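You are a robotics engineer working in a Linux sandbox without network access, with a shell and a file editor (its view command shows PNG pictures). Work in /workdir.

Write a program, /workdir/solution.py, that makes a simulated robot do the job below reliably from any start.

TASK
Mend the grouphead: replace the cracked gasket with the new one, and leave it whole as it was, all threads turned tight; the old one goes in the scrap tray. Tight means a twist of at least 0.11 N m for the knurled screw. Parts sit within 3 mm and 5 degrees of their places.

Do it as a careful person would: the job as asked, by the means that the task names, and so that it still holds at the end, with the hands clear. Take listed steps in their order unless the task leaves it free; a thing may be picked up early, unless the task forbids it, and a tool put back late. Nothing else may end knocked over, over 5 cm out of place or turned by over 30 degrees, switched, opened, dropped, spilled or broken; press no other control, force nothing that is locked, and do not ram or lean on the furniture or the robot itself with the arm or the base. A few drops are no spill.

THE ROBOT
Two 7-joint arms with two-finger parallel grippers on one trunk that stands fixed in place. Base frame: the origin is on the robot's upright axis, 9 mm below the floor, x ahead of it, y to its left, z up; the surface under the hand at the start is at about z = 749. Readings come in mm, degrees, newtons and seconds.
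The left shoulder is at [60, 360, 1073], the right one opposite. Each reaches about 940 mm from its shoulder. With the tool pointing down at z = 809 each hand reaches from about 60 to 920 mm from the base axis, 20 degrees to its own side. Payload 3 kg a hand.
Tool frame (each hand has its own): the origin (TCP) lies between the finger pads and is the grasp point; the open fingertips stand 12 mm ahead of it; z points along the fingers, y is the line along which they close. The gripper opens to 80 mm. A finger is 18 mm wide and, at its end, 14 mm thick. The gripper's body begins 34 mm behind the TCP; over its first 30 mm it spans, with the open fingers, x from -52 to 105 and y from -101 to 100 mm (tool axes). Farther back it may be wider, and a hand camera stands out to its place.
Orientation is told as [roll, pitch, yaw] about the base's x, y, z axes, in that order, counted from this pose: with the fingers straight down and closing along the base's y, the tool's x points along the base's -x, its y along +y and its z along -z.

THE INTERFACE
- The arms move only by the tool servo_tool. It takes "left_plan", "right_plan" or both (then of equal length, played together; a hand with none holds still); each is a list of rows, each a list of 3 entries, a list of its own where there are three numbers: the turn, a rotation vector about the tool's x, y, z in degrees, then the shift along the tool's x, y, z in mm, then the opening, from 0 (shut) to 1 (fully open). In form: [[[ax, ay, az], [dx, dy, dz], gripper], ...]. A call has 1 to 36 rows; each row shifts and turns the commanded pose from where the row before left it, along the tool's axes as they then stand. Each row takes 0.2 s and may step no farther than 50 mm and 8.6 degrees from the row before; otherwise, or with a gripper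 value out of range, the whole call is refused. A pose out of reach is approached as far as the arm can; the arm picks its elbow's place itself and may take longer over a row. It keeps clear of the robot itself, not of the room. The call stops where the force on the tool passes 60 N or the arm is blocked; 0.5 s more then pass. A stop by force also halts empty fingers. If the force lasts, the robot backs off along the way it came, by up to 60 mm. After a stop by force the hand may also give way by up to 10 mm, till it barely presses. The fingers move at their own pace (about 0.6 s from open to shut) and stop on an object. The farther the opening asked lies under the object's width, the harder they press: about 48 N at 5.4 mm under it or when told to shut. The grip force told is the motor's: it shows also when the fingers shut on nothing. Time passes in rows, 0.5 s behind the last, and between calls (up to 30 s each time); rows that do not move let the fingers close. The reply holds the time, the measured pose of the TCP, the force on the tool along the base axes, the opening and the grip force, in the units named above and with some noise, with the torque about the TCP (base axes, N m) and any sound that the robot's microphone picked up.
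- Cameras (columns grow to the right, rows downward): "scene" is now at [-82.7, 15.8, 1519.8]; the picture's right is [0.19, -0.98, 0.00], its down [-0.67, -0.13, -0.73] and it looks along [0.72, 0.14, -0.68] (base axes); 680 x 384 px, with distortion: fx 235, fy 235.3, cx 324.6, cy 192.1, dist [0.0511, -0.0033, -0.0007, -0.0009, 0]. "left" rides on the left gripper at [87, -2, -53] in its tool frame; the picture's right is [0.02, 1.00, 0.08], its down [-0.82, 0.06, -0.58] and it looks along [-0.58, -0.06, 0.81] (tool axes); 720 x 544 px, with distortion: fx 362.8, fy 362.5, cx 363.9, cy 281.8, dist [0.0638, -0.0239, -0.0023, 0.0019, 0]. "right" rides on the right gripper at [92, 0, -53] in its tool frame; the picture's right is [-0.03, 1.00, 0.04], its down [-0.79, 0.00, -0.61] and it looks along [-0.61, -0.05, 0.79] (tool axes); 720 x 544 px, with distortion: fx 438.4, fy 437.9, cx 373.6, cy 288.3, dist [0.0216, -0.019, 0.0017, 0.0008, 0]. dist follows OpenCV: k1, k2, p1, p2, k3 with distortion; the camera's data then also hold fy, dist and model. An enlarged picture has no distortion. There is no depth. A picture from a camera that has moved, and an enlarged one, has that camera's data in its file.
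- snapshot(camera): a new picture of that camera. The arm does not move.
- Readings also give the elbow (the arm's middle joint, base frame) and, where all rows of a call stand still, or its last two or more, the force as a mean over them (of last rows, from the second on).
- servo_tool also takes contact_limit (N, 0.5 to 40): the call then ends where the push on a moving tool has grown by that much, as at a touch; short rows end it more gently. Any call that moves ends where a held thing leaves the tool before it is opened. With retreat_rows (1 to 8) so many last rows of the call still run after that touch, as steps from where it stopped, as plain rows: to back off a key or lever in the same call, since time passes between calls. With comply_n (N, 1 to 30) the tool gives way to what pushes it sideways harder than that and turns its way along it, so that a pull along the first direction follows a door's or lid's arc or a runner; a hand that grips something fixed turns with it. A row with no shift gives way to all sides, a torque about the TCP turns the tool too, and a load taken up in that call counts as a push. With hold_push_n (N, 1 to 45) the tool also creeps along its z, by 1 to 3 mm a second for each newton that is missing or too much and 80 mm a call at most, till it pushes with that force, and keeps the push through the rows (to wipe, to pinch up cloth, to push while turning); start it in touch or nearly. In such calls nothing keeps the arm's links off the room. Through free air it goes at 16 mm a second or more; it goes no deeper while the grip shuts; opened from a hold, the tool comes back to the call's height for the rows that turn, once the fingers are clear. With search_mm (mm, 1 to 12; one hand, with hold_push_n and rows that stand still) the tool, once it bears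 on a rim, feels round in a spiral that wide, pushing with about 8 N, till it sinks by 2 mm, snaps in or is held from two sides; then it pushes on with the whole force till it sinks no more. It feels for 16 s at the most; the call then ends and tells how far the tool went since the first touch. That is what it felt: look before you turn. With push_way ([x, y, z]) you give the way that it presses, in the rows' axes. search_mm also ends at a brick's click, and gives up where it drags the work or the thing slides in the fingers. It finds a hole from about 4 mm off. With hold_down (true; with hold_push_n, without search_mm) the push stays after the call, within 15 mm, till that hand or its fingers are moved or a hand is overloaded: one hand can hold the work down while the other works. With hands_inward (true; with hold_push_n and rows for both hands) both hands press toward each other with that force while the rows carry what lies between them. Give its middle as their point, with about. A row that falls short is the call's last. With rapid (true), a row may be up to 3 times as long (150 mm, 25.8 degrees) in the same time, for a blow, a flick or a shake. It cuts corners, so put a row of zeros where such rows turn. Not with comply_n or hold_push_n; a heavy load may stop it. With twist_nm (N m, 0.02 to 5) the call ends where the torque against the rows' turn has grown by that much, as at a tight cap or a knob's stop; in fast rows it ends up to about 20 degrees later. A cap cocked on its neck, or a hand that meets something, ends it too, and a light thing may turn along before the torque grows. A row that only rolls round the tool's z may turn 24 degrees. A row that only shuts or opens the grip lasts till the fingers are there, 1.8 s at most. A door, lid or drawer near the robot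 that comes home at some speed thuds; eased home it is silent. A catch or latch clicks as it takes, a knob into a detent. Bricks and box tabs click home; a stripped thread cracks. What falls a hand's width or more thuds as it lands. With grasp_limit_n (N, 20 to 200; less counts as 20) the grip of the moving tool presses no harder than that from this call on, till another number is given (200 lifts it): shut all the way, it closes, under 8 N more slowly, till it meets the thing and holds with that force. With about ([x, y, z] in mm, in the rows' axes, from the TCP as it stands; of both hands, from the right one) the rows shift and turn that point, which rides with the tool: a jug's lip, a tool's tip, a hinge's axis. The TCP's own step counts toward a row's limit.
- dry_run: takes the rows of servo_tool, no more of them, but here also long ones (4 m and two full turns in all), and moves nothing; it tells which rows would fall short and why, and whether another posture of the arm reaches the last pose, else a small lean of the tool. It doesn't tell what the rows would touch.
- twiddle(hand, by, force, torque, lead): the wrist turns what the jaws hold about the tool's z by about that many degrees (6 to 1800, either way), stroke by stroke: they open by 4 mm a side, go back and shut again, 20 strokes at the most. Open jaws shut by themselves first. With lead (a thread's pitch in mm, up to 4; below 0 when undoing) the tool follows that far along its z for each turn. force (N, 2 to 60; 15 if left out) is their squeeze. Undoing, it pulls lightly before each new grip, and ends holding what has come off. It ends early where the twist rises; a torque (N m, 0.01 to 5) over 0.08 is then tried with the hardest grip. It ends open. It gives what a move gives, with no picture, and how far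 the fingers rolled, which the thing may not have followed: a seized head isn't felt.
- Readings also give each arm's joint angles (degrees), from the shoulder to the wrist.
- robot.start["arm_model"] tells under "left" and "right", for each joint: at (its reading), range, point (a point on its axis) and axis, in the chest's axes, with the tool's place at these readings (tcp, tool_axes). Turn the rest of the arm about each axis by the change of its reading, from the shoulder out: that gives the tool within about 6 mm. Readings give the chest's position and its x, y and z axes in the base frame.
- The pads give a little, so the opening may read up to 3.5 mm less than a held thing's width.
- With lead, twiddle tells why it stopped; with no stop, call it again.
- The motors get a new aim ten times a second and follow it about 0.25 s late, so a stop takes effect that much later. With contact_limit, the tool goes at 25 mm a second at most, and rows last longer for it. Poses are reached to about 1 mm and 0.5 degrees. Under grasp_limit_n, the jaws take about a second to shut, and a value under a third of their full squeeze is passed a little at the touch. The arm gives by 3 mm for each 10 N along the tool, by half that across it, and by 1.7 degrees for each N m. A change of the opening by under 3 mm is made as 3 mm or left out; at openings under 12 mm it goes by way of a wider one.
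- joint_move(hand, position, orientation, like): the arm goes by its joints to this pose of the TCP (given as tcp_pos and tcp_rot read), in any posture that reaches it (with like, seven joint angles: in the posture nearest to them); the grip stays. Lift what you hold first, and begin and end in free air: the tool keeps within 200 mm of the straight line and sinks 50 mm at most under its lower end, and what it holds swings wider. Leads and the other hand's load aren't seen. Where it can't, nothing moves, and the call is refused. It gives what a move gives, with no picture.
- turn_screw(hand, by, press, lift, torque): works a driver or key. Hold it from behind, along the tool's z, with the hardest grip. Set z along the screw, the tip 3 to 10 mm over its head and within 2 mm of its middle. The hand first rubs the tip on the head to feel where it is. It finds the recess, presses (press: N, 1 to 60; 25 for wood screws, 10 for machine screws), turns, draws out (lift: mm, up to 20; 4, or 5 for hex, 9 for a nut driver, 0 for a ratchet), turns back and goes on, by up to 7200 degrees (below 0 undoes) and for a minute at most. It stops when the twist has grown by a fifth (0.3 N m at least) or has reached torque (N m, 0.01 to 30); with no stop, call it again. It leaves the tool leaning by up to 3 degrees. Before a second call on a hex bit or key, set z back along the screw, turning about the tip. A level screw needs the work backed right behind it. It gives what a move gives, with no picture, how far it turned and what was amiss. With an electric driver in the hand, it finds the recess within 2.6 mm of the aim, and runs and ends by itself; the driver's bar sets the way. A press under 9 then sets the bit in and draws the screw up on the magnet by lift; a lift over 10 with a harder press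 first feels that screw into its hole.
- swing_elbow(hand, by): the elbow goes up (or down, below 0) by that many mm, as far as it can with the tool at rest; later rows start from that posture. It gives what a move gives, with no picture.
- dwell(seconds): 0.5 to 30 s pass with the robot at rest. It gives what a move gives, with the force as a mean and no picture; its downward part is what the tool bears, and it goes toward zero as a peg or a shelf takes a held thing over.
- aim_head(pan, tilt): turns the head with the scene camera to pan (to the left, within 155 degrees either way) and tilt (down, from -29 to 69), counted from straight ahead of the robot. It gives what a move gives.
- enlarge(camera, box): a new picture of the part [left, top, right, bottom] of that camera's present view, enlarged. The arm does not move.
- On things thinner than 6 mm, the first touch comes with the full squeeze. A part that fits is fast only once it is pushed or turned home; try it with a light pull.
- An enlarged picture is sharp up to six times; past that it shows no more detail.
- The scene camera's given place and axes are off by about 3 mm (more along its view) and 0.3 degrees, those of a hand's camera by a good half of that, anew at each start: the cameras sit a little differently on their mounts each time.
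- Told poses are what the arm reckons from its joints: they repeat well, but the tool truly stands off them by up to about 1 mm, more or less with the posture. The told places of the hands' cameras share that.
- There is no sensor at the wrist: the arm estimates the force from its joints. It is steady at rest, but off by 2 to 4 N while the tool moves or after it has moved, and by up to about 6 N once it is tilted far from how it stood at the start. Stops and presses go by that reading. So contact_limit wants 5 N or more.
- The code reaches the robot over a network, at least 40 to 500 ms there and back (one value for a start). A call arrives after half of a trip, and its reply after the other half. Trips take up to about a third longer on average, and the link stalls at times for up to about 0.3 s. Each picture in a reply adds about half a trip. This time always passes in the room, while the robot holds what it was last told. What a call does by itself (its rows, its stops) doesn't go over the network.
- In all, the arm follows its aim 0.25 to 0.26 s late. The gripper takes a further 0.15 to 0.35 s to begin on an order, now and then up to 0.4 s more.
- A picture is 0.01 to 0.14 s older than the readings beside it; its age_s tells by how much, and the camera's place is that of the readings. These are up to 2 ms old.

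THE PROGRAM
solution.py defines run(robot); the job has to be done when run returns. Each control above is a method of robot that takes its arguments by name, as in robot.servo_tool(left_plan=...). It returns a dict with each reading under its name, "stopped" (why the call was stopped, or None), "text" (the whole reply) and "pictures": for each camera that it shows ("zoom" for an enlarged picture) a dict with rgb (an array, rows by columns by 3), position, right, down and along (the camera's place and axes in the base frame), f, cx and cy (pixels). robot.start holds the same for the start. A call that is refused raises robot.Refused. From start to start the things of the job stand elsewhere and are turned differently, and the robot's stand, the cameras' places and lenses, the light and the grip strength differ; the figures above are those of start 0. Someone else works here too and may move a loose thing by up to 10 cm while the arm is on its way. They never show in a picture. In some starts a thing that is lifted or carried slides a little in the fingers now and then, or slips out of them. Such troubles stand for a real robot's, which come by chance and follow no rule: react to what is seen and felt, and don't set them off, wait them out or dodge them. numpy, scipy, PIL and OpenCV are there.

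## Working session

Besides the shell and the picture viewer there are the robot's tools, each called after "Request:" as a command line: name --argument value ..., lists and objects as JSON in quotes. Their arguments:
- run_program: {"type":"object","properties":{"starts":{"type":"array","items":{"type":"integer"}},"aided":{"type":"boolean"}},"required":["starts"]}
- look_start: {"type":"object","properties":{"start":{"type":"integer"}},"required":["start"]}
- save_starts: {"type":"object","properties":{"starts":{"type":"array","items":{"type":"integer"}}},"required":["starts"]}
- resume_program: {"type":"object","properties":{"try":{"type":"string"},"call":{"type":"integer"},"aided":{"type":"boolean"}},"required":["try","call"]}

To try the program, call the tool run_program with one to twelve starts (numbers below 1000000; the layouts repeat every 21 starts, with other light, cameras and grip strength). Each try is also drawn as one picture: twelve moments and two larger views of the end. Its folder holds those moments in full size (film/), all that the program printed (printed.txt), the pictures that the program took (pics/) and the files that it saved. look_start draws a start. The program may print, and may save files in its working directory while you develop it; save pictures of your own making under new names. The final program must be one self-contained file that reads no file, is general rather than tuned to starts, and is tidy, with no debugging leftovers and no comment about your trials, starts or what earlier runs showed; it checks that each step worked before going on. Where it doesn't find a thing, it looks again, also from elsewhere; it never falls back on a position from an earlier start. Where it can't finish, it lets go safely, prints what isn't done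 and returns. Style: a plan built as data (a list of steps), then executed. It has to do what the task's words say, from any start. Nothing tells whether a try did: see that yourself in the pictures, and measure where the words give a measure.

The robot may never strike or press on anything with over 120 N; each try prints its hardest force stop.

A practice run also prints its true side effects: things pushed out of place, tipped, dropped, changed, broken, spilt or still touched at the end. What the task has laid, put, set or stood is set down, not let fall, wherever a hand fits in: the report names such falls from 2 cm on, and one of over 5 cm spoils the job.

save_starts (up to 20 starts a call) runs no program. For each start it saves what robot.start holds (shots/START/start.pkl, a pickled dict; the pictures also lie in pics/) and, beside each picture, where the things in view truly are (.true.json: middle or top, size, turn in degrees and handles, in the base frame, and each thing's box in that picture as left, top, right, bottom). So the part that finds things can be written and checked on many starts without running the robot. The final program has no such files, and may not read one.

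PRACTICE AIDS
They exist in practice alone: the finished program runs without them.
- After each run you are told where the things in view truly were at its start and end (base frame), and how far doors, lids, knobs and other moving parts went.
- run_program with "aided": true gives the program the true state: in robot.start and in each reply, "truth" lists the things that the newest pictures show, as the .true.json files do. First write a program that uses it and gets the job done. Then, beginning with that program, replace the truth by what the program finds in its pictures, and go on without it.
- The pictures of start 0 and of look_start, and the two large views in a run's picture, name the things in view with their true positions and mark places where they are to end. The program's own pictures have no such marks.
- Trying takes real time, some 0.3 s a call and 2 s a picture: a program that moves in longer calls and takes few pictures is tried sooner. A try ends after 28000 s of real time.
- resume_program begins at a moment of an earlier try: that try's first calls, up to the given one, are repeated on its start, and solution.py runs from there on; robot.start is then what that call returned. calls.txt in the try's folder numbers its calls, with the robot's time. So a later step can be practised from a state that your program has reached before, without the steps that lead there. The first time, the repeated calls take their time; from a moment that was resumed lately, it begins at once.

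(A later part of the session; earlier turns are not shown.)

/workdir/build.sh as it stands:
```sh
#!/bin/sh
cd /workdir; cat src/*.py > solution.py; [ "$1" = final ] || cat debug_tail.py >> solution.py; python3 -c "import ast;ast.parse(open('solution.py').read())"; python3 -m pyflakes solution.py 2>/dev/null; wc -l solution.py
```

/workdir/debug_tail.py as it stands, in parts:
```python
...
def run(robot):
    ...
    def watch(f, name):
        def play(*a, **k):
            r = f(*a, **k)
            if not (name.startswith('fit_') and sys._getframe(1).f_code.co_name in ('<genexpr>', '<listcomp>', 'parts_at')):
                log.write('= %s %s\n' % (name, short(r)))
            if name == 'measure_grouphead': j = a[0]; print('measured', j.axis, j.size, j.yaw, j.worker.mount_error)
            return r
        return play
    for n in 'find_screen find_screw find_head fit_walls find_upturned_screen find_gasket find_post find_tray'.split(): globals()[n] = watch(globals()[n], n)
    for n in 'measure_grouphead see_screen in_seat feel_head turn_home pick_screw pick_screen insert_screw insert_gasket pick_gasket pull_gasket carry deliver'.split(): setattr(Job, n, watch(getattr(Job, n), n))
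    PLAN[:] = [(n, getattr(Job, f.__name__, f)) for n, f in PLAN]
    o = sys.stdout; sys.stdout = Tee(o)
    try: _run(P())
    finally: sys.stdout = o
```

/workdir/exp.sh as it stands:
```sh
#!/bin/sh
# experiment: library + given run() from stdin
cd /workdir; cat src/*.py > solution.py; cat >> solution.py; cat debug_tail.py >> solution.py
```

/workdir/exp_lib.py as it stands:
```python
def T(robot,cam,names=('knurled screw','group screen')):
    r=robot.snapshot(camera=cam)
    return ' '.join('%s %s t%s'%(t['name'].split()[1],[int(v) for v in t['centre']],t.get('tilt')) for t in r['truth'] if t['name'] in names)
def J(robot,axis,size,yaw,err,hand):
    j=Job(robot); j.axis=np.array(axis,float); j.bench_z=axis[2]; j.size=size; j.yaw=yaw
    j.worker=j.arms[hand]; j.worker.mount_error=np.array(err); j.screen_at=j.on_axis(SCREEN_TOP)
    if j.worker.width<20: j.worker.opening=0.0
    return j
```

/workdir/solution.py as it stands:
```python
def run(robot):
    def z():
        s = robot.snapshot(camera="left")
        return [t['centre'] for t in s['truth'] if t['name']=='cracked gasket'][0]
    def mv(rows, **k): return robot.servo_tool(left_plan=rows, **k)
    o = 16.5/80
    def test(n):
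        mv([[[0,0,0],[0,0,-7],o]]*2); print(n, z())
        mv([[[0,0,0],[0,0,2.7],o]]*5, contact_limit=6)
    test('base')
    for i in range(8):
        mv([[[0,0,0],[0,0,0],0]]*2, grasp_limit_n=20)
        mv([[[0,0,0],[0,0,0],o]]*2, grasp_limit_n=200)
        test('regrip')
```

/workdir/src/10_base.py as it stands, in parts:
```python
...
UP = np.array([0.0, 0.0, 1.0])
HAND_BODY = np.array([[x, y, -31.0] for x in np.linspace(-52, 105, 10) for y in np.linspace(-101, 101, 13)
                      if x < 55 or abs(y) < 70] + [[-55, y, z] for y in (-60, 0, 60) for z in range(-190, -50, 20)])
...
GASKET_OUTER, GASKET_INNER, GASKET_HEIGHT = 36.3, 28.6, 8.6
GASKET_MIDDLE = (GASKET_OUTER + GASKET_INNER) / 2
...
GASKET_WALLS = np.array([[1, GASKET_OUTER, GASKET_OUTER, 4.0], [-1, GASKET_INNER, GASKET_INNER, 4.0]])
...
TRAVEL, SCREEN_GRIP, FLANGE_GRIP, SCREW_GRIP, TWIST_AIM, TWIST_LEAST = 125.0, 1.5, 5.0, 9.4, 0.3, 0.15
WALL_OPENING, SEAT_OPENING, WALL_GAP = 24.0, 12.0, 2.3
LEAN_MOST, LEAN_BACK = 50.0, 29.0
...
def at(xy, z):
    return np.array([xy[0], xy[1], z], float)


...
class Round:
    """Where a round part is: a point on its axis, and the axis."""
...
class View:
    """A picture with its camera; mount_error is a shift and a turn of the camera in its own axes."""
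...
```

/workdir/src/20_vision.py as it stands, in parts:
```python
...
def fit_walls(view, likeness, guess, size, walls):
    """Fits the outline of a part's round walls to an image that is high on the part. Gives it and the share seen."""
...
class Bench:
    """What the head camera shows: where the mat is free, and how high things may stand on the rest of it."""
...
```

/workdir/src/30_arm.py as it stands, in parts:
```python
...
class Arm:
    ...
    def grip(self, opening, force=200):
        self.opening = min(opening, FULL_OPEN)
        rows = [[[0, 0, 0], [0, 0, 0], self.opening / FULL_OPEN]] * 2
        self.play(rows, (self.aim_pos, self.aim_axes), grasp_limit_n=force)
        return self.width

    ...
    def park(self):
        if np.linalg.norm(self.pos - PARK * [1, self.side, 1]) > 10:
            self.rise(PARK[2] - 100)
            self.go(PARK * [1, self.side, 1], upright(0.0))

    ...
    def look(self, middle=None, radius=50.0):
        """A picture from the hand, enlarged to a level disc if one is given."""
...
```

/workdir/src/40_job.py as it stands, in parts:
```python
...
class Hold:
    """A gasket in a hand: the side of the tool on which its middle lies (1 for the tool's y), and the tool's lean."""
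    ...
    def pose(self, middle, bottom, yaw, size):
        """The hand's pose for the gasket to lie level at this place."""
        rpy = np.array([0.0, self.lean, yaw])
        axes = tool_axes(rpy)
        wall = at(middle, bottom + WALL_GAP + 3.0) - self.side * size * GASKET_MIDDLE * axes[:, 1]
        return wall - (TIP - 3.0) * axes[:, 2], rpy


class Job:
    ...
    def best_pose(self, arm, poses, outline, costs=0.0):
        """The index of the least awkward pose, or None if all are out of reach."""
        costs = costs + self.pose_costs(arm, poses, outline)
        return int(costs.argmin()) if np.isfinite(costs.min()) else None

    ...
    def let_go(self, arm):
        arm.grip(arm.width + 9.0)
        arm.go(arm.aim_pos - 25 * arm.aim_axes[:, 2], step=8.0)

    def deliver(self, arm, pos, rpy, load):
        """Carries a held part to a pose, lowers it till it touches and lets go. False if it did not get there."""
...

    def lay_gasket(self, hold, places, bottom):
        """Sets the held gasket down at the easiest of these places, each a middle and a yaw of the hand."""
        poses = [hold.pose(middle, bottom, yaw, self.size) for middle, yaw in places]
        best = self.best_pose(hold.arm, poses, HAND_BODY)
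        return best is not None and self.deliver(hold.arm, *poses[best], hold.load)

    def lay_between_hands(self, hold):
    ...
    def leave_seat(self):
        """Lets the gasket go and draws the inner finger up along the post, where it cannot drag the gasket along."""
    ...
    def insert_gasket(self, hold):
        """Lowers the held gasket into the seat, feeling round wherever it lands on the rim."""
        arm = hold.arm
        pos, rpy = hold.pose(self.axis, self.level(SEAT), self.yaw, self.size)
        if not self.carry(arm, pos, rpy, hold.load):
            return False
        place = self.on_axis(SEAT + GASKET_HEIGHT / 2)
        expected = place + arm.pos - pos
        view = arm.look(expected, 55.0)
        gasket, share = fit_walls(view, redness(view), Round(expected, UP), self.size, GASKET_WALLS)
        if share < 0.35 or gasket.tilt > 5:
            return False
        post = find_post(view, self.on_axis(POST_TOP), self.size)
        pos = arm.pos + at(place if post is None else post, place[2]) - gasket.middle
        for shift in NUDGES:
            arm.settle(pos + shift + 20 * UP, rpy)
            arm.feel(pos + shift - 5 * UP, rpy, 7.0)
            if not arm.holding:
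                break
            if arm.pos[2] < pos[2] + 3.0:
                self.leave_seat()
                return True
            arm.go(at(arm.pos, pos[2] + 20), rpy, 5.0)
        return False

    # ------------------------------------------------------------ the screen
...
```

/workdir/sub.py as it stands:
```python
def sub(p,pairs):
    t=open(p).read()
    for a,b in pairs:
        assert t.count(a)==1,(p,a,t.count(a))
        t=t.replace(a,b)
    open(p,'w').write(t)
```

```bash
cd /workdir && cat src/20_vision.py
```

```text
# ---------------------------------------------------------------- finding things in pictures

def channels(view):
    return np.moveaxis(cv2.GaussianBlur(view.rgb.astype(np.float32), (0, 0), 0.8), -1, 0)


def redness(view):
    r, g, b = channels(view)
    return np.clip((r - 2 * g + b) / (r + g + b + 30) / 0.3, -0.6, 1.0)


def darkness(view):
    r, g, _ = channels(view)
    return -np.log(np.clip(np.maximum(2.2 * g - 1.2 * r, 2 * (r - g)), 0, 160) + 20) / 0.6


def yellowness(view):
    r, g, b = channels(view)
    return (np.minimum(r, 1.3 * g) - b) / (r + g + b + 30)


def brassiness(view):
    r, g, b = channels(view)
    return np.log((np.minimum(r, 1.6 * g) + 6) / (b + 6))


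def greenness(view):
    r, g, b = channels(view)
    return np.log((0.7 * g + 0.3 * b + 15) / (r + 15))


def mat_mask(view, middle):
    """The pixels that show the bench's mat, whose tint is the commonest one around the given point."""
    tint, light = greenness(view), channels(view)[1]
    points = Grid(middle, (170, 400), 5.0).points()
    seen = view.sees(points)
    usual_tint, usual_light = (np.median(view.sample(points, image)[seen]) for image in (tint, light))
    return (tint > 0.06 + 0.35 * usual_tint) & (light > 0.35 * usual_light)


def largest_blob(mask):
    labels, count = ndimage.label(mask)
    return labels == 1 + np.argmax(np.bincount(labels.ravel())[1:]) if count else np.zeros(mask.shape, bool)


def filled_hull(mask):
    hull = np.zeros(mask.shape, np.uint8)
    if mask.any():
        cv2.fillConvexPoly(hull, cv2.convexHull(cv2.findNonZero(mask.astype(np.uint8))), 1)
    return hull


def axis_distance(view, pixels, part, lifts=0.0):
    """How far from the part's axis the pixels lie, on planes that are lifted along that axis."""
    rays = view.rays(pixels)
    lifts = np.broadcast_to(lifts, len(rays))[:, None]
    depth = ((part.middle - view.position) @ part.normal + lifts) / (rays @ part.normal)[:, None]
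    return np.linalg.norm(view.position + rays * depth - part.middle - lifts * part.normal, axis=1)


def at_height(view, point, z):
    """The point, moved along the camera's line of sight to a known height."""
    return view.position + (point - view.position) * (z - view.position[2]) / (point[2] - view.position[2])


def fit_round(view, pixels, radii, guess, lifts=0.0, slack=0.3, stiffness=0.01):
    """The pose of a round part from pixels on circles round its axis, and their misfits."""
    across = guess.spokes([0, 90])

    def pose(v):
        normal = guess.normal + v[3:] @ across / 30
        return Round(guess.middle + v[:3], normal / np.linalg.norm(normal))

    def misfit(v):
        return np.concatenate([axis_distance(view, pixels, pose(v), lifts) - radii, 0.01 * v[:3], stiffness * v[3:]])

    fit = optimize.least_squares(misfit, np.zeros(5), loss="cauchy", f_scale=slack, max_nfev=60)
    return pose(fit.x), np.abs(fit.fun[:-5])


def find_perforations(view, guess, search):
    """The pixels of the largest dense field of small dark dots."""
    grid = Grid(guess, search + 30, 0.25)
    light = cv2.GaussianBlur(np.log(view.sample(grid.points(), view.rgb.mean(2)) + 10), (0, 0), 1.9)
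    xx, yy, xy = (cv2.Sobel(light, cv2.CV_32F, *order, ksize=3) for order in ((2, 0), (0, 2), (1, 1)))
    mean, spread = (xx + yy) / 2, np.hypot((xx - yy) / 2, xy)
    pit = mean - spread
    index = np.argwhere((mean == ndimage.maximum_filter(mean, 7)) & (pit > 0.06) & (spread < 0.5 * mean))
    dots = grid.point(index)
    if len(dots) < 60:
        return None
    strength = pit[tuple(index.T)]
    near = spatial.cKDTree(dots).query_pairs(4.2, output_type="ndarray")
    near = near[np.abs(np.log(strength[near[:, 0]] / strength[near[:, 1]])) < 0.4]
    for _ in range(2):
        near = near[(np.bincount(near.ravel(), minlength=len(dots))[near] >= 3).all(1)]
    links = sparse.coo_matrix((np.ones(len(near)), tuple(near.T)), (len(dots),) * 2)
    labels = sparse.csgraph.connected_components(links, directed=False)[1]
    field = dots[labels == np.bincount(labels).argmax()]
    return field if len(field) >= 60 else None


def find_screen(view, guess, size, search=15.0):
    """The screen's top face from its rings of perforations, with their pixels and nominal radii; or None."""
    dots = find_perforations(view, guess, search)
    if dots is None:
        return None
    pixels = view.project(dots)
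    hull = spatial.ConvexHull(dots[:, :2]).vertices
    screen = Round(at(cv2.minEnclosingCircle(dots[:, :2].astype(np.float32))[0], guess[2]), UP)
    for slack in (1.0, 0.2):
        screen, _ = fit_round(view, pixels[hull], size * PERFORATION_RADII[-1], screen, slack=slack)
    for _ in range(3):
        seen = axis_distance(view, pixels, screen) / size
        radii = PERFORATION_RADII[np.abs(seen[:, None] - PERFORATION_RADII).argmin(1)]
        screen, misfit = fit_round(view, pixels, size * radii, screen)
    good = misfit < 0.35
    return (screen, pixels[good], radii[good]) if good.mean() > 0.75 and good.sum() > 130 else None


def calibrate(sightings, guess, height_doubt=100.0):
    """The camera's mounting error, the screen's middle and the grouphead's size from several views of the screen."""
    doubt = np.array([2.0, 2.0, 3.0, 0.2, 0.2, 0.2])

    def misfit(v):
        screen = Round(guess + v[6:9], UP)
        parts = [(axis_distance(View(view.picture, v[:6]), pixels, screen) - (1 + v[9] / 100) * radii) / 0.8
                 for view, pixels, radii in sightings]
        return np.concatenate(parts + [v[:6] / doubt, v[8:9] / height_doubt])

    v = optimize.least_squares(misfit, np.zeros(10)).x
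    return v[:6], guess + v[6:9], 1 + v[9] / 100


def fit_walls(view, likeness, guess, size, walls):
    """Fits the outline of a part's round walls to an image that is high on the part. Gives it and the share seen."""
    angles = np.arange(0.0, 360.0, 2.5)
    outward, lower, upper, half = np.resize(walls * [1, size, size, size], (len(angles), 4)).T
    part, share = guess, 0.0
    for span, stiffness in ((6.0, 1.0), (6.0, 0.5), (3.6, 0.1), (2.0, 0.01), (1.5, 0.01)):
        spokes = part.spokes(angles)
        toward = outward * np.sum(spokes * (view.position - part.middle - upper[:, None] * spokes), 1) > 0
        lifts, radii = np.where(toward, -half, half), np.where(toward, lower, upper)
        steps = np.arange(-span, span, 0.15)
        lines = (part.middle + lifts[:, None] * part.normal)[:, None] \
            + (radii[:, None] + outward[:, None] * steps)[..., None] * spokes[:, None]
        fall = -ndimage.gaussian_filter1d(view.sample(lines, likeness), 3.0, axis=1, order=1, mode="nearest") / 0.15
        edge = lines[np.arange(len(lines)), fall.argmax(1)]
        clear = (fall.max(1) > 0.2) & view.sees(edge)
        if clear.sum() < 30:
            return guess, 0.0
        part, misfit = fit_round(view, view.project(edge[clear]), radii[clear], part, lifts[clear], span / 4, stiffness)
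        share = np.sum(misfit < 0.8) / len(edge)
    return part, share


def parts_at(view, likeness, marks, size, walls):
    """The parts with these walls that show near the marks, the clearest first."""
    fits = [fit_walls(view, likeness, Round(mark, UP), size, walls) for mark in marks]
    return [part for part, share in sorted(fits, key=lambda fit: -fit[1]) if share > 0.55]


def ring_marks(view, likeness, guess, size, search):
    """The points within search of the guess where the image looks like a gasket lying level, the likeliest first."""
    grid = Grid(guess, np.asarray(search) + 50.0, 2.0)
    points = grid.points()
    ridge = cv2.morphologyEx(view.sample(points, likeness), cv2.MORPH_TOPHAT, disc(6)) * view.sees(points)
    radius = 2.0 * np.hypot(*(np.indices((51, 51)) - 25)) / size
    band, rest = np.abs(radius - GASKET_MIDDLE) < 5, radius < 18
    score = cv2.filter2D(np.minimum(ridge, 0.8), -1, (band / band.sum() - 0.5 * rest / rest.sum()).astype(np.float32),
                         borderType=cv2.BORDER_CONSTANT)
    score[np.any(np.abs(points - guess)[..., :2] > search, -1)] = 0
    return grid.peaks(score, 0.15, 65.0, 3)


def find_gasket(view, colour, guess, size, search):
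    """The best gasket of this colour within search of the guess, or None."""
    likeness = colour(view)
    for gasket in parts_at(view, likeness, ring_marks(view, likeness, guess, size, search), size, GASKET_WALLS):
        top = gasket.circles(size * np.array([[GASKET_MIDDLE, GASKET_HEIGHT / 2]]))
        if (np.median(view.sample(top[None], redness(view))) > 0.5) == (colour is redness):
            return gasket
    return None


def find_upturned_screen(view, guess, size, search):
    """The screen's top face where it lies on that face, from its pale outline against the mat; or None."""
    grid, pale = Grid(guess, search + 50.0, 2.0), -greenness(view) / 0.3
    radius = 2.0 * np.hypot(*(np.indices((51, 51)) - 25)) / size
    inside, around = radius < SCREEN_RADIUS - 2, np.abs(radius - FLANGE_RADIUS - 8) < 4
    pattern = np.float32(inside / inside.sum() - around / around.sum())
    score = cv2.filter2D(view.sample(grid.points(), pale), -1, pattern)
    for cup in parts_at(view, pale, grid.peaks(score, 0.2, 15.0, 8), size, UPTURNED_SCREEN_WALLS):
        if cup.tilt < 45 and apart(cup.middle, guess) < 1.3 * search and abs(cup.middle[2] - guess[2]) < 25:
            return Round(cup.middle - size * SCREEN_HEIGHT / 2 * cup.normal, -cup.normal)
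    return None


def find_tray(view, guess, search):
    """The scrap tray, as the yellowest square thing within search of the guess, or None."""
    grid = Grid(guess, np.asarray(search) + 100.0, 2.0)
    points, yellow = grid.points(), yellowness(view)
    levels = [view.sample(points + lift * UP, yellow) * view.sees(points + lift * UP) for lift in (2.0, TRAY_HEIGHT)]
    cores = cv2.erode(cv2.morphologyEx(levels[1].astype(np.float32), cv2.MORPH_CLOSE, disc(8)), disc(14))
    for core in grid.peaks(cores, 0.2, 100.0, 4):
        strength, distance = cores[grid.index(core)], np.linalg.norm(points - core, axis=-1)
        footprint = np.ones(grid.shape, np.uint8)
        for level in levels:
            mask = ((level > 0.55 * strength) & (distance < 170)).astype(np.uint8)
            labels = ndimage.label(cv2.morphologyEx(mask, cv2.MORPH_CLOSE, disc(8)))[0]
            label = np.bincount(labels[distance < 45], mask[distance < 45]).argmax()
            footprint &= filled_hull(mask * (labels == label))
        if footprint.sum() > 1500:
            middle, sides, angle = cv2.minAreaRect(np.argwhere(footprint).astype(np.float32))
            if 95 < 2 * min(sides) and 2 * max(sides) < 160 and max(sides) < 1.2 * min(sides):
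                return Tray(grid.point(middle), angle, sum(sides))
    return None


def find_post(view, guess, size):
    """The middle of the bare post's top face: an evenly lit brass disc round a dark bore; or None."""
    grid = Grid(guess, 20.0, 0.1)
    light = cv2.GaussianBlur(np.log(view.sample(grid.points()) + 15), (0, 0), 1.5)
    slope = np.linalg.norm(np.hypot(*np.gradient(light, axis=(0, 1))), axis=-1)
    radius = 0.1 * np.hypot(*(np.indices((241, 241)) - 120)) / size
    edge, face = np.abs(radius - POST_FACE) < 0.3, (radius > 4.8) & (radius < POST_FACE - 0.5)
    score = cv2.filter2D(np.minimum(slope, 0.02), -1, (edge / edge.sum() - 1.5 * face / face.sum()).astype(np.float32))
    score[np.linalg.norm(grid.points() - guess, axis=-1) > 7.0] = -1
    i, j = np.unravel_index(score.argmax(), score.shape)
    patch = light[i - 120:i + 121, j - 120:j + 121, 0]
    dark_bore = np.percentile(patch[radius < BORE_RADIUS], 25) < np.median(patch[face]) - 0.7
    return grid.point([i, j]) if score[i, j] > 0 and dark_bore else None


def screw_marks(view, guess, size, search):
    """The points within search of the guess where a brass spot as big as the screw's head shows, the best first."""
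    grid = Grid(guess, np.asarray(search) + 25.0, 1.5)
    points = grid.points()
    brass = cv2.morphologyEx(view.sample(points, brassiness(view)), cv2.MORPH_OPEN, disc(2.5 * size))
    radius = 1.5 * np.hypot(*(np.indices((31, 31)) - 15)) / size
    around = ndimage.percentile_filter(brass, 80, footprint=np.abs(radius - 18) < 0.8)
    score = cv2.GaussianBlur(brass, (0, 0), 2.0) - around
    score[np.any(np.abs(points - guess)[..., :2] > search, -1) | ~view.sees(points)] = 0
    return grid.peaks(score, 0.15, 25.0, 4)


def screw_edges(view, middle):
    """The pixels where brass ends, three on each of many lines that fan out from this point."""
    scale = view.focal[0] / ((middle - view.position) @ view.axes[:, 2])
    fan = heading(np.arange(0.0, 360.0, 4.0))[:, None, :2]
    lines = (view.project(middle) + scale * np.arange(2.0, 24.0, 0.1)[:, None] * fan).astype(np.float32)
    brass = cv2.remap(brassiness(view), lines[..., 0], lines[..., 1], cv2.INTER_LINEAR, borderMode=cv2.BORDER_REPLICATE)
    fall = -np.gradient(np.minimum.accumulate(ndimage.gaussian_filter1d(brass, 2.0, axis=1), axis=1), axis=1)
    fall *= (fall == ndimage.maximum_filter1d(fall, 9, axis=1)) & (fall > 0.4 * fall.max(1, keepdims=True))
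    best = np.argsort(-fall, axis=1)[:, :3]
    best = np.where(np.take_along_axis(fall, best, 1) > 0, best, best[:, :1])
    return np.take_along_axis(lines, best[..., None], 1)


def screw_distance(view, pixels, screw, size):
    """How far the pixels lie outside the screw's outline, and outside the head's nearer face."""
    ways = heading(np.arange(0.0, 360.0, 3.0))[:, :2].T
    near_face = HEAD_PROFILE[:2] if (view.position - screw.middle) @ screw.normal > 0 else HEAD_PROFILE[2:]
    head, shank, face = ((pixels @ ways - (view.project(screw.circles(size * part)) @ ways).max(0)).max(-1)
                         for part in (HEAD_PROFILE, SHANK_PROFILE, near_face))
    scale = view.focal[0] / ((screw.middle - view.position) @ view.axes[:, 2])
    return np.hstack([np.minimum(head, shank), face]) / scale


def fit_screw(views, edges, guess, size, may_tilt=True):
    """The pose of the screw's head, its axis pointing away from the tip, and the share of the outline that fits."""
    def pose(v):
        normal = guess.normal + may_tilt * v[3:] / 10
        return Round(guess.middle + v[:3], normal / np.linalg.norm(normal))

    def misfit(v):
        gaps = np.vstack([screw_distance(view, pixels, pose(v), size) for view, pixels in zip(views, edges)])
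        return np.append(np.take_along_axis(gaps, np.abs(gaps).argmin(1)[:, None], 1), 0.05 * v)

    v = np.zeros(6)
    for slack in (1.5, 0.3):
        v = optimize.least_squares(misfit, v, loss="cauchy", f_scale=slack, max_nfev=20).x
    return pose(v), float(np.mean(np.abs(misfit(v)[:-6]) < 0.5))


def find_screw(views, guess, size, search):
    """The screw in any pose, from views of different sides, or None."""
    marks = [screw_marks(view, guess, size, search)[:1] for view in views]
    sights = [(view.position, mark[0] - view.position) for view, mark in zip(views, marks) if mark]
    if len(sights) < 2:
        return None
    across = [np.eye(3) - np.outer(ray, ray) / (ray @ ray) for _, ray in sights]
    middle = np.linalg.solve(sum(across), sum(flat @ eye for flat, (eye, _) in zip(across, sights)))
    normals, fits = [UP, -UP] + list(0.95 * heading(np.arange(0.0, 360.0, 45.0)) + 0.3 * UP), []
    for _ in range(2):
        edges = [screw_edges(view, middle) for view in views]
        fits += [fit_screw(views, edges, Round(middle, normal), size) for normal in normals]
        screw, share = max(fits, key=lambda fit: fit[1])
        middle = screw.middle
    if abs(screw.tilt - 90) > 65:
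        screw, share = fit_screw(views, edges, Round(screw.middle, UP), size, may_tilt=False)
        face = screw.circles(size * np.array([[radius, HEAD_HEIGHT / 2] for radius in np.arange(0.5, 7.0, 0.5)]))
        shades = [np.percentile(np.log(view.sample(face[None], channels(view)[0]) + 15), [3, 97]) for view in views]
        shank_on_top = np.median(np.diff(shades)) > 0.33
        screw.normal = -UP if shank_on_top else UP
    return screw if share > 0.6 else None


def find_head(view, guess, size):
    """The pose of a held screw from the evenly lit top face of its head, or None."""
    lift, steps = size * HEAD_HEIGHT / 2, np.arange(0.0, 16.0, 0.05)
    light = np.log(cv2.GaussianBlur(view.rgb.astype(np.float32), (0, 0), 1.2) + 30)
    face = Round(guess.middle + lift * guess.normal, guess.normal)
    for radius in (0.0, 0.0, size * HEAD_FACE):
        lines = face.middle + steps[:, None] * face.spokes(np.arange(0.0, 360.0, 4.0))[:, None]
        slope = np.linalg.norm(ndimage.gaussian_filter1d(view.sample(lines, light), 2.0, axis=1, order=1), axis=-1)
        edges = (slope > 0.02) & (slope == ndimage.maximum_filter1d(slope, 7, axis=1))
        rim = lines[np.arange(len(lines)), np.where(edges, np.abs(steps - radius), np.inf).argmin(1)]
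        face, misfit = fit_round(view, view.project(rim), size * HEAD_FACE, face, slack=0.2)
    screw = Round(face.middle - lift * face.normal, face.normal)
    return screw if np.mean(misfit < 0.15) > 0.55 and np.linalg.norm(screw.middle - guess.middle) < 8 else None


def plate_bearing(view, middle):
    """The bearing of the base plate's straight edges, within 45 degrees of straight ahead."""
    grid = Grid(middle, 140, 0.7)
    points = grid.points()
    red = view.sample(points)[..., 0]
    edges = cv2.Canny(np.uint8(cv2.GaussianBlur(70 * np.log(red / 10 + 1), (0, 0), 1.5)), 15, 30)
    radius = np.linalg.norm(points - middle, axis=-1)
    marks = (points - middle)[(edges > 0) & ndimage.binary_erosion(view.sees(points), iterations=4) & (radius > 65)]
    angles = np.arange(-45.0, 45.0, 0.5)

    def straightness(angle):
        counts = [np.histogram(marks @ heading(angle + turn), np.arange(65, 125, 0.7))[0] for turn in (0, 90, 180, 270)]
        return sum(np.convolve(count, [1, 2, 1]).max() for count in counts)

    return float(max(angles, key=straightness))


class Bench:
    """What the head camera shows: where the mat is free, and how high things may stand on the rest of it."""

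    def __init__(self, view, z):
        self.view, self.z = view, z
        self.grid = Grid(at(WORK_MIDDLE, z), (420, 720), 4.0)
        self.points = self.grid.points()
        mat = mat_mask(view, at(WORK_MIDDLE, z))
        hidden = [view.sample(self.points + lift * UP, mat) < 0.5 for lift in range(0, 120, 4)]
        free = ~hidden[0] & view.sees(self.points)
        top = filled_hull(largest_blob(free))
        self.room = ndimage.distance_transform_edt(ndimage.binary_closing(free) * top) * self.grid.cell
        self.height = 4.0 * np.cumprod(hidden, 0).sum(0) * cv2.erode(top, disc(4))
        self.fixture = np.zeros(self.grid.shape)
        self.tray = find_tray(view, at(WORK_MIDDLE, z), WORK_HALF)
        if self.tray:
            self.cap(self.tray.middle, self.tray.width, TRAY_HEIGHT + 3)

    def cap(self, middle, radius, height):
        near = np.linalg.norm((self.points - middle)[..., :2], axis=-1) < radius
        self.height[near] = np.minimum(self.height[near], height)

    def add(self, top, radius):
        gap = np.linalg.norm((self.points - top)[..., :2], axis=-1) - radius
        self.height = np.maximum(self.height, (gap < 0) * (top[2] - self.z))
        self.room = np.minimum(self.room, gap)

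    def add_fixture(self, axis, yaw, size):
        ahead, aside = ((self.points - axis) @ heading(yaw + turn) / size for turn in (0, 90))
        self.fixture[(np.abs(ahead) < PLATE_HALF + 8) & (np.abs(aside) < PLATE_HALF + 8)] = size * PLATE_TOP
        self.fixture[np.hypot(ahead, aside) < CLAMP_RADIUS] = size * CLAMP_TOP
        self.fixture[np.hypot(ahead - np.clip(ahead, 0, NECK_LENGTH), aside) < BODY_RADIUS] = size * SCREEN_TOP
        self.height = np.where(self.fixture > 0, self.fixture, self.height)

    def fixture_marks(self):
        """The middles of the things that are as broad as the grouphead's base plate, the nearest first."""
        things = ndimage.binary_fill_holes(ndimage.binary_closing(self.height > 0, iterations=2))
        depth = ndimage.distance_transform_edt(things) * self.grid.cell
        score = ndimage.gaussian_filter(np.minimum(depth, 0.85 * PLATE_HALF), 3) - 0.3 * self.points[..., 0]
        outside = np.any(np.abs(self.points[..., :2] - WORK_MIDDLE) > WORK_HALF, -1)
        score[(depth < 0.65 * PLATE_HALF) | outside] = -np.inf
        marks = self.grid.peaks(score, -np.inf, 120.0, 3)
        return [mark for mark in marks if not self.tray or self.tray.room_at(mark) < 0]

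    def free_spot(self, wish, arms):
        """A roomy place on the mat near the wished one, within easy reach of these arms."""
        reach = np.min([arm.spare_reach(self.points + TIP * UP) for arm in arms], 0)
        score = 4 * np.minimum(self.room, 85) + 4 * np.minimum(reach, 60) - np.linalg.norm(self.points - wish, axis=-1)
        score[(self.room < 48) | (reach < 15)] = -np.inf
        if not np.isfinite(score.max()):
            raise Failure("there is no free place on the bench")
        return self.points.reshape(-1, 3)[score.argmax()]

    def lowest(self, poses, outline, height):
        """For each pose, the lowest height of the TCP at which these points of the hand clear a map of heights."""
        height = self.z + cv2.dilate(height, disc(3))
        offsets = [outline @ axes.T for _, axes in poses]
        return np.array([np.max(height[self.grid.index(pos + offset)] - offset[:, 2])
                         for (pos, _), offset in zip(poses, offsets)])
```

```bash
cd /workdir && python3 - <<'E'
from sub import sub
sub('src/40_job.py', [
('''        arm.go(arm.aim_pos - 25 * arm.aim_axes[:, 2], step=8.0)
''', '''        arm.go(arm.aim_pos - BACK_OFF * arm.aim_axes[:, 2], step=8.0)
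'''),
('''    def lay_gasket(self, hold, places, bottom):
        """Sets the held gasket down at the easiest of these places, each a middle and a yaw of the hand."""
        poses = [hold.pose(middle, bottom, yaw, self.size) for middle, yaw in places]
        best = self.best_pose(hold.arm, poses, HAND_BODY)
        return best is not None and self.deliver(hold.arm, *poses[best], hold.load)
''', '''    def clings(self, hold, place):
        """Whether the gasket that was let go at this place has come up with the inner finger."""
        arm = hold.arm
        view, lifted = arm.look(), place + arm.axes @ [0.0, 4.0 * hold.side, -BACK_OFF]
        fits = [fit_walls(view, colour(view), Round(guess, UP), self.size, GASKET_WALLS)
                for colour in (darkness, redness) for guess in (place, lifted)]
        gasket, share = max(fits, key=lambda fit: fit[1])
        return share > 0.35 and gasket.middle[2] > (place[2] + lifted[2]) / 2

    def lay_gasket(self, hold, places, bottom):
        """Sets the held gasket down at the easiest of these places, each a middle and a yaw of the hand."""
        arm, poses = hold.arm, [hold.pose(middle, bottom, yaw, self.size) for middle, yaw in places]
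        best = self.best_pose(arm, poses, HAND_BODY)
        if best is None or not self.deliver(arm, *poses[best], hold.load):
            return False
        for _ in range(4):
            if not self.clings(hold, at(places[best][0], bottom + self.size * GASKET_HEIGHT / 2)):
                break
            arm.go(arm.aim_pos + BACK_OFF * arm.aim_axes[:, 2], None, 3.0, 6.0)
            arm.grip(0.0, 20)
            self.let_go(arm)
        return True
''')])
sub('src/10_base.py', [('WALL_OPENING, SEAT_OPENING, WALL_GAP = 24.0, 12.0, 2.3', 'WALL_OPENING, SEAT_OPENING, WALL_GAP, BACK_OFF = 24.0, 12.0, 2.3, 25.0')])
sub('debug_tail.py', [("pull_gasket carry deliver'", "pull_gasket carry deliver clings'"),
 ("if not (name.startswith('fit_') and sys._getframe(1).f_code.co_name in ('<genexpr>', '<listcomp>', 'parts_at')):",
  "if not (name.startswith('fit_') and sys._getframe(1).f_code.co_name in ('<genexpr>', '<listcomp>', 'parts_at') and sys._getframe(2).f_code.co_name != 'clings'):")])
E
grep -h measured runs/06[0-9]_start*/log.txt | head -30 | cut -c1-120
(cat exp_lib.py; cat <<'E'
def run(robot):
    j=J(robot,[781,-137,749.0],0.97,-4.0,np.zeros(6),1)
    arm=j.arms[0]; arm.opening=0.0
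    j.bench=Bench(View(robot.snapshot(camera="scene")["pictures"]["scene"]), j.bench_z)
    hold=Hold(arm,-1,0.0)
    j.deliver=lambda *a: (j.let_go(arm), True)[1]
    print(j.lay_gasket(hold,[(arm.pos+arm.axes@[0,-0.97*GASKET_MIDDLE,0],arm.rpy[2])],753.0))
    arm.park()
E
) | ./exp.sh
```

```text
measured [779.26 -74.73 745.39] 0.9820897269153783 8.5 [-0.64 -0.51 -1.62  0.12 -0.14  0.03]
measured [ 780.74 -136.99  748.88] 0.9725198079778208 -4.0 [ 1.    0.51  0.77 -0.33 -0.11 -0.14]
measured [ 752.3  -140.61  742.91] 1.0303848964111588 -4.0 [ 1.8   1.57 -1.08 -0.04 -0.11 -0.11]
measured [747.75 179.13 746.05] 1.0479074171617446 13.0 [-1.63  2.17 -0.54 -0.   -0.17  0.03]
measured [754.62  40.12 732.38] 0.9461455774427928 2.5 [-0.51 -1.72  1.8  -0.01 -0.06 -0.06]
measured [ 752.37 -210.69  741.99] 0.9890532490904763 -15.0 [-0.99 -0.59  2.72 -0.   -0.12 -0.02]
measured [ 767.89 -116.24  734.34] 1.0674559148056382 -2.0 [-1.08  1.53 -1.44  0.06 -0.    0.04]
measured [750.71   8.01 750.15] 1.0242738451964364 3.5 [-0.48  1.4  -4.18  0.01  0.22  0.16]
measured [766.07   5.42 741.15] 1.0645282777030838 -7.0 [-0.46 -0.55 -3.98 -0.05 -0.29 -0.16]
measured [752.82 244.22 730.25] 1.0201072790716477 13.0 [-1.02 -0.48 -1.88 -0.12 -0.07 -0.04]
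measured [774.02  70.86 733.4 ] 0.9333490236372061 -2.0 [ 0.01  0.04 -0.96  0.12  0.08 -0.01]
measured [780.17  74.22 748.71] 1.027626454899105 8.5 [ 0.78 -0.35 -3.98  0.1  -0.02  0.01]
measured [809.85 169.01 736.54] 0.9328305527253019 7.0 [-1.    0.12  0.09 -0.05 -0.1  -0.06]
measured [783.11  -9.36 733.2 ] 0.9930711158613356 14.5 [ 0.35 -1.14  0.42 -0.12  0.22  0.18]
measured [768.56  89.2  748.53] 1.0482640211666452 12.5 [ 1.06 -0.99  0.23 -0.13 -0.06 -0.05]
measured [774.74 -10.62 748.35] 1.0576641360562042 -6.0 [-1.2  -1.6   2.26 -0.01  0.03  0.17]
measured [790.76  77.52 742.84] 1.0119548586777278 7.0 [ 0.54 -1.13  1.57 -0.01 -0.06 -0.08]
measured [793.49 -34.42 743.36] 1.0547688837464595 -0.5 [ 0.34  0.23  4.34  0.21 -0.01  0.09]
measured [777.41  87.78 740.62] 0.9538353234270533 11.0 [-0.91 -0.62 -0.74 -0.12 -0.01  0.16]
measured [789.75 -76.41 746.88] 1.0238628903489613 2.5 [ 0.72  0.15  2.06 -0.14 -0.22 -0.03]
measured [779.23 -74.9  744.88] 0.9836898618733882 9.0 [ 0.42 -1.33  0.48 -0.07  0.05  0.01]
measured [ 779.9  -136.15  748.56] 0.9699798985794537 -4.0 [ 0.07  1.22  0.27 -0.15 -0.04 -0.04]
measured [785.   129.02 743.65] 1.0062674675697016 14.5 [-2.24  1.3  -2.44  0.03 -0.25  0.03]
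measured [ 753.45 -141.39  743.01] 1.0277424468970295 -3.5 [ 0.06 -2.32  4.4  -0.07  0.04  0.1 ]
measured [747.55 179.47 746.23] 1.0482454592444477 13.5 [-1.55  0.8  -1.13  0.09  0.08  0.14]
measured [754.19  39.96 732.17] 0.9434559114363869 2.5 [-1.33  1.35 -3.79 -0.01  0.03 -0.03]
measured [ 752.6  -211.12  741.22] 0.9927001608197886 -15.0 [ 0.77 -1.34  1.06  0.   -0.16 -0.09]
measured [ 768.   -115.75  735.16] 1.0672229950137653 -2.0 [ 0.85  0.3   4.54  0.02 -0.14 -0.08]
measured [750.26   7.75 749.38] 1.0336446523461724 3.5 [-1.24 -1.48 -3.17 -0.01 -0.05 -0.04]
measured [766.49   5.7  740.68] 1.0711115487181735 -7.0 [-1.14 -0.64 -2.41  0.07 -0.21 -0.21]
```

Request:
resume_program --try "070_start92011" --call 174

```text
start 92011: the program ran to its end; ended at 524 s after 15 calls; force stops 0; side effects: none; picture: runs/075_start92011/film.png
truly, at the start (base frame, mm): new gasket middle [859.0, -396.0, 753.0], turned -179.0 degrees; group screen middle [781.0, -137.0, 812.0], turned -94.0 degrees; knurled screw middle [781.0, -137.0, 820.0], turned -94.0 degrees; cracked gasket middle [781.0, -137.0, 800.0], turned -94.0 degrees; scrap tray top [765.0, 110.0, 753.0], turned -93.0 degrees; scrap tray middle [765.0, 110.0, 762.0], turned -93.0 degrees; screw holder middle [694.0, -335.0, 757.0], turned -142.0 degrees; returned grouphead middle [806.0, -139.0, 787.0], turned -94.0 degrees
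truly, at the end (base frame, mm): new gasket middle [859.0, -396.0, 753.0], turned -179.0 degrees; group screen middle [624.0, -151.0, 757.0], turned -95.0 degrees; knurled screw middle [617.0, -251.0, 758.0], turned -26.0 degrees; cracked gasket middle [762.0, 106.0, 757.0], turned -92.0 degrees; scrap tray top [766.0, 112.0, 753.0], turned -93.0 degrees; screw holder middle [694.0, -335.0, 757.0], turned -142.0 degrees
```

```bash
cd /workdir && cut -c1-170 runs/075_start92011/log.txt
```

```text
1 t502 J>__init__>__init__ dwell 
2 t-1 J>__init__>__init__ snapshot 
3 t504 J>__init__>__init__ dwell 
4 t-1 J>__init__>__init__ snapshot 
5 t-1  snapshot 
= find_tray None
6 t507 lay_gasket><lambda>>let_go>grip  l [786.9, 129.6, 767.0] [-0.2, 0.0, -48.6] w16.3 F[1.2, 2.1, 1.0] M0.22 e1141  
7 t509 lay_gasket><lambda>>let_go>go  l [787.2, 129.6, 792.0] [-0.1, 0.0, -48.6] w16.3 F[-0.7, 1.0, 1.1] M0.15 e1157  
8 t-1 lay_gasket>clings>look snapshot 
= fit_walls (R([763.89 108.78 757.17] t0.0 b0) 0.00)
= fit_walls (R([765.58 102.62 776.48] t2.1 b-153) 0.68)
= fit_walls (R([763.89 108.78 757.17] t0.0 b0) 0.00)
= fit_walls (R([765.68 102.22 776.12] t2.2 b-179) 0.47)
= clings True
9 t512 lay_gasket>go  l [786.6, 129.5, 767.2] [-0.1, 0.0, -48.6] w16.5 F[0.0, 0.1, 2.6] M0.15 e1141  
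10 t514 lay_gasket>grip  l [786.4, 129.4, 767.3] [-0.2, 0.0, -48.6] w7.8 F[0.2, 0.0, 1.3] M0.19 e1141  
11 t516 lay_gasket>let_go>grip  l [786.4, 129.4, 767.2] [-0.2, 0.1, -48.6] w16.8 F[0.2, 0.1, 1.0] M0.19 e1141  
12 t518 lay_gasket>let_go>go  l [787.0, 129.3, 791.3] [-0.2, 0.0, -48.6] w16.8 F[-0.9, 0.3, -1.2] M0.18 e1156  
13 t-1 lay_gasket>clings>look snapshot 
= fit_walls (R([764.96 103.97 753.25] t0.8 b124) 0.86)
= fit_walls (R([760.95 106.2  782.18] t0.0 b0) 0.00)
= fit_walls (R([765.22 102.92 752.22] t3.0 b85) 0.59)
= fit_walls (R([760.95 106.2  782.18] t0.0 b0) 0.00)
= clings False
True
14 t520 park>rise>go  l [786.6, 130.1, 928.4] [-0.3, 0.1, -48.6] w16.8 F[0.4, -0.6, -0.1] M0.22 e1220  
15 t524 park>go  l [396.4, 518.9, 1028.4] [0.0, -0.4, 0.4] w16.8 F[-0.8, 2.5, -0.5] M0.19 e1388  
```

```bash
cd /workdir && python3 - <<'E'
from sub import sub
sub('src/40_job.py', [
('''        view, lifted = arm.look(), place + arm.axes @ [0.0, 4.0 * hold.side, -BACK_OFF]
''', '''        view, lifted = arm.look(), arm.pos + arm.axes @ [0.0, hold.side * (self.size * GASKET_MIDDLE + 4), TIP - 2]
'''),
('''                self.leave_seat()
                return True
''', '''                self.leave_seat()
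                if self.clings(hold, place):
                    arm.grip(0.0, 30)
                return not arm.holding
''')])
E
./build.sh
```

```text
1590 solution.py
```

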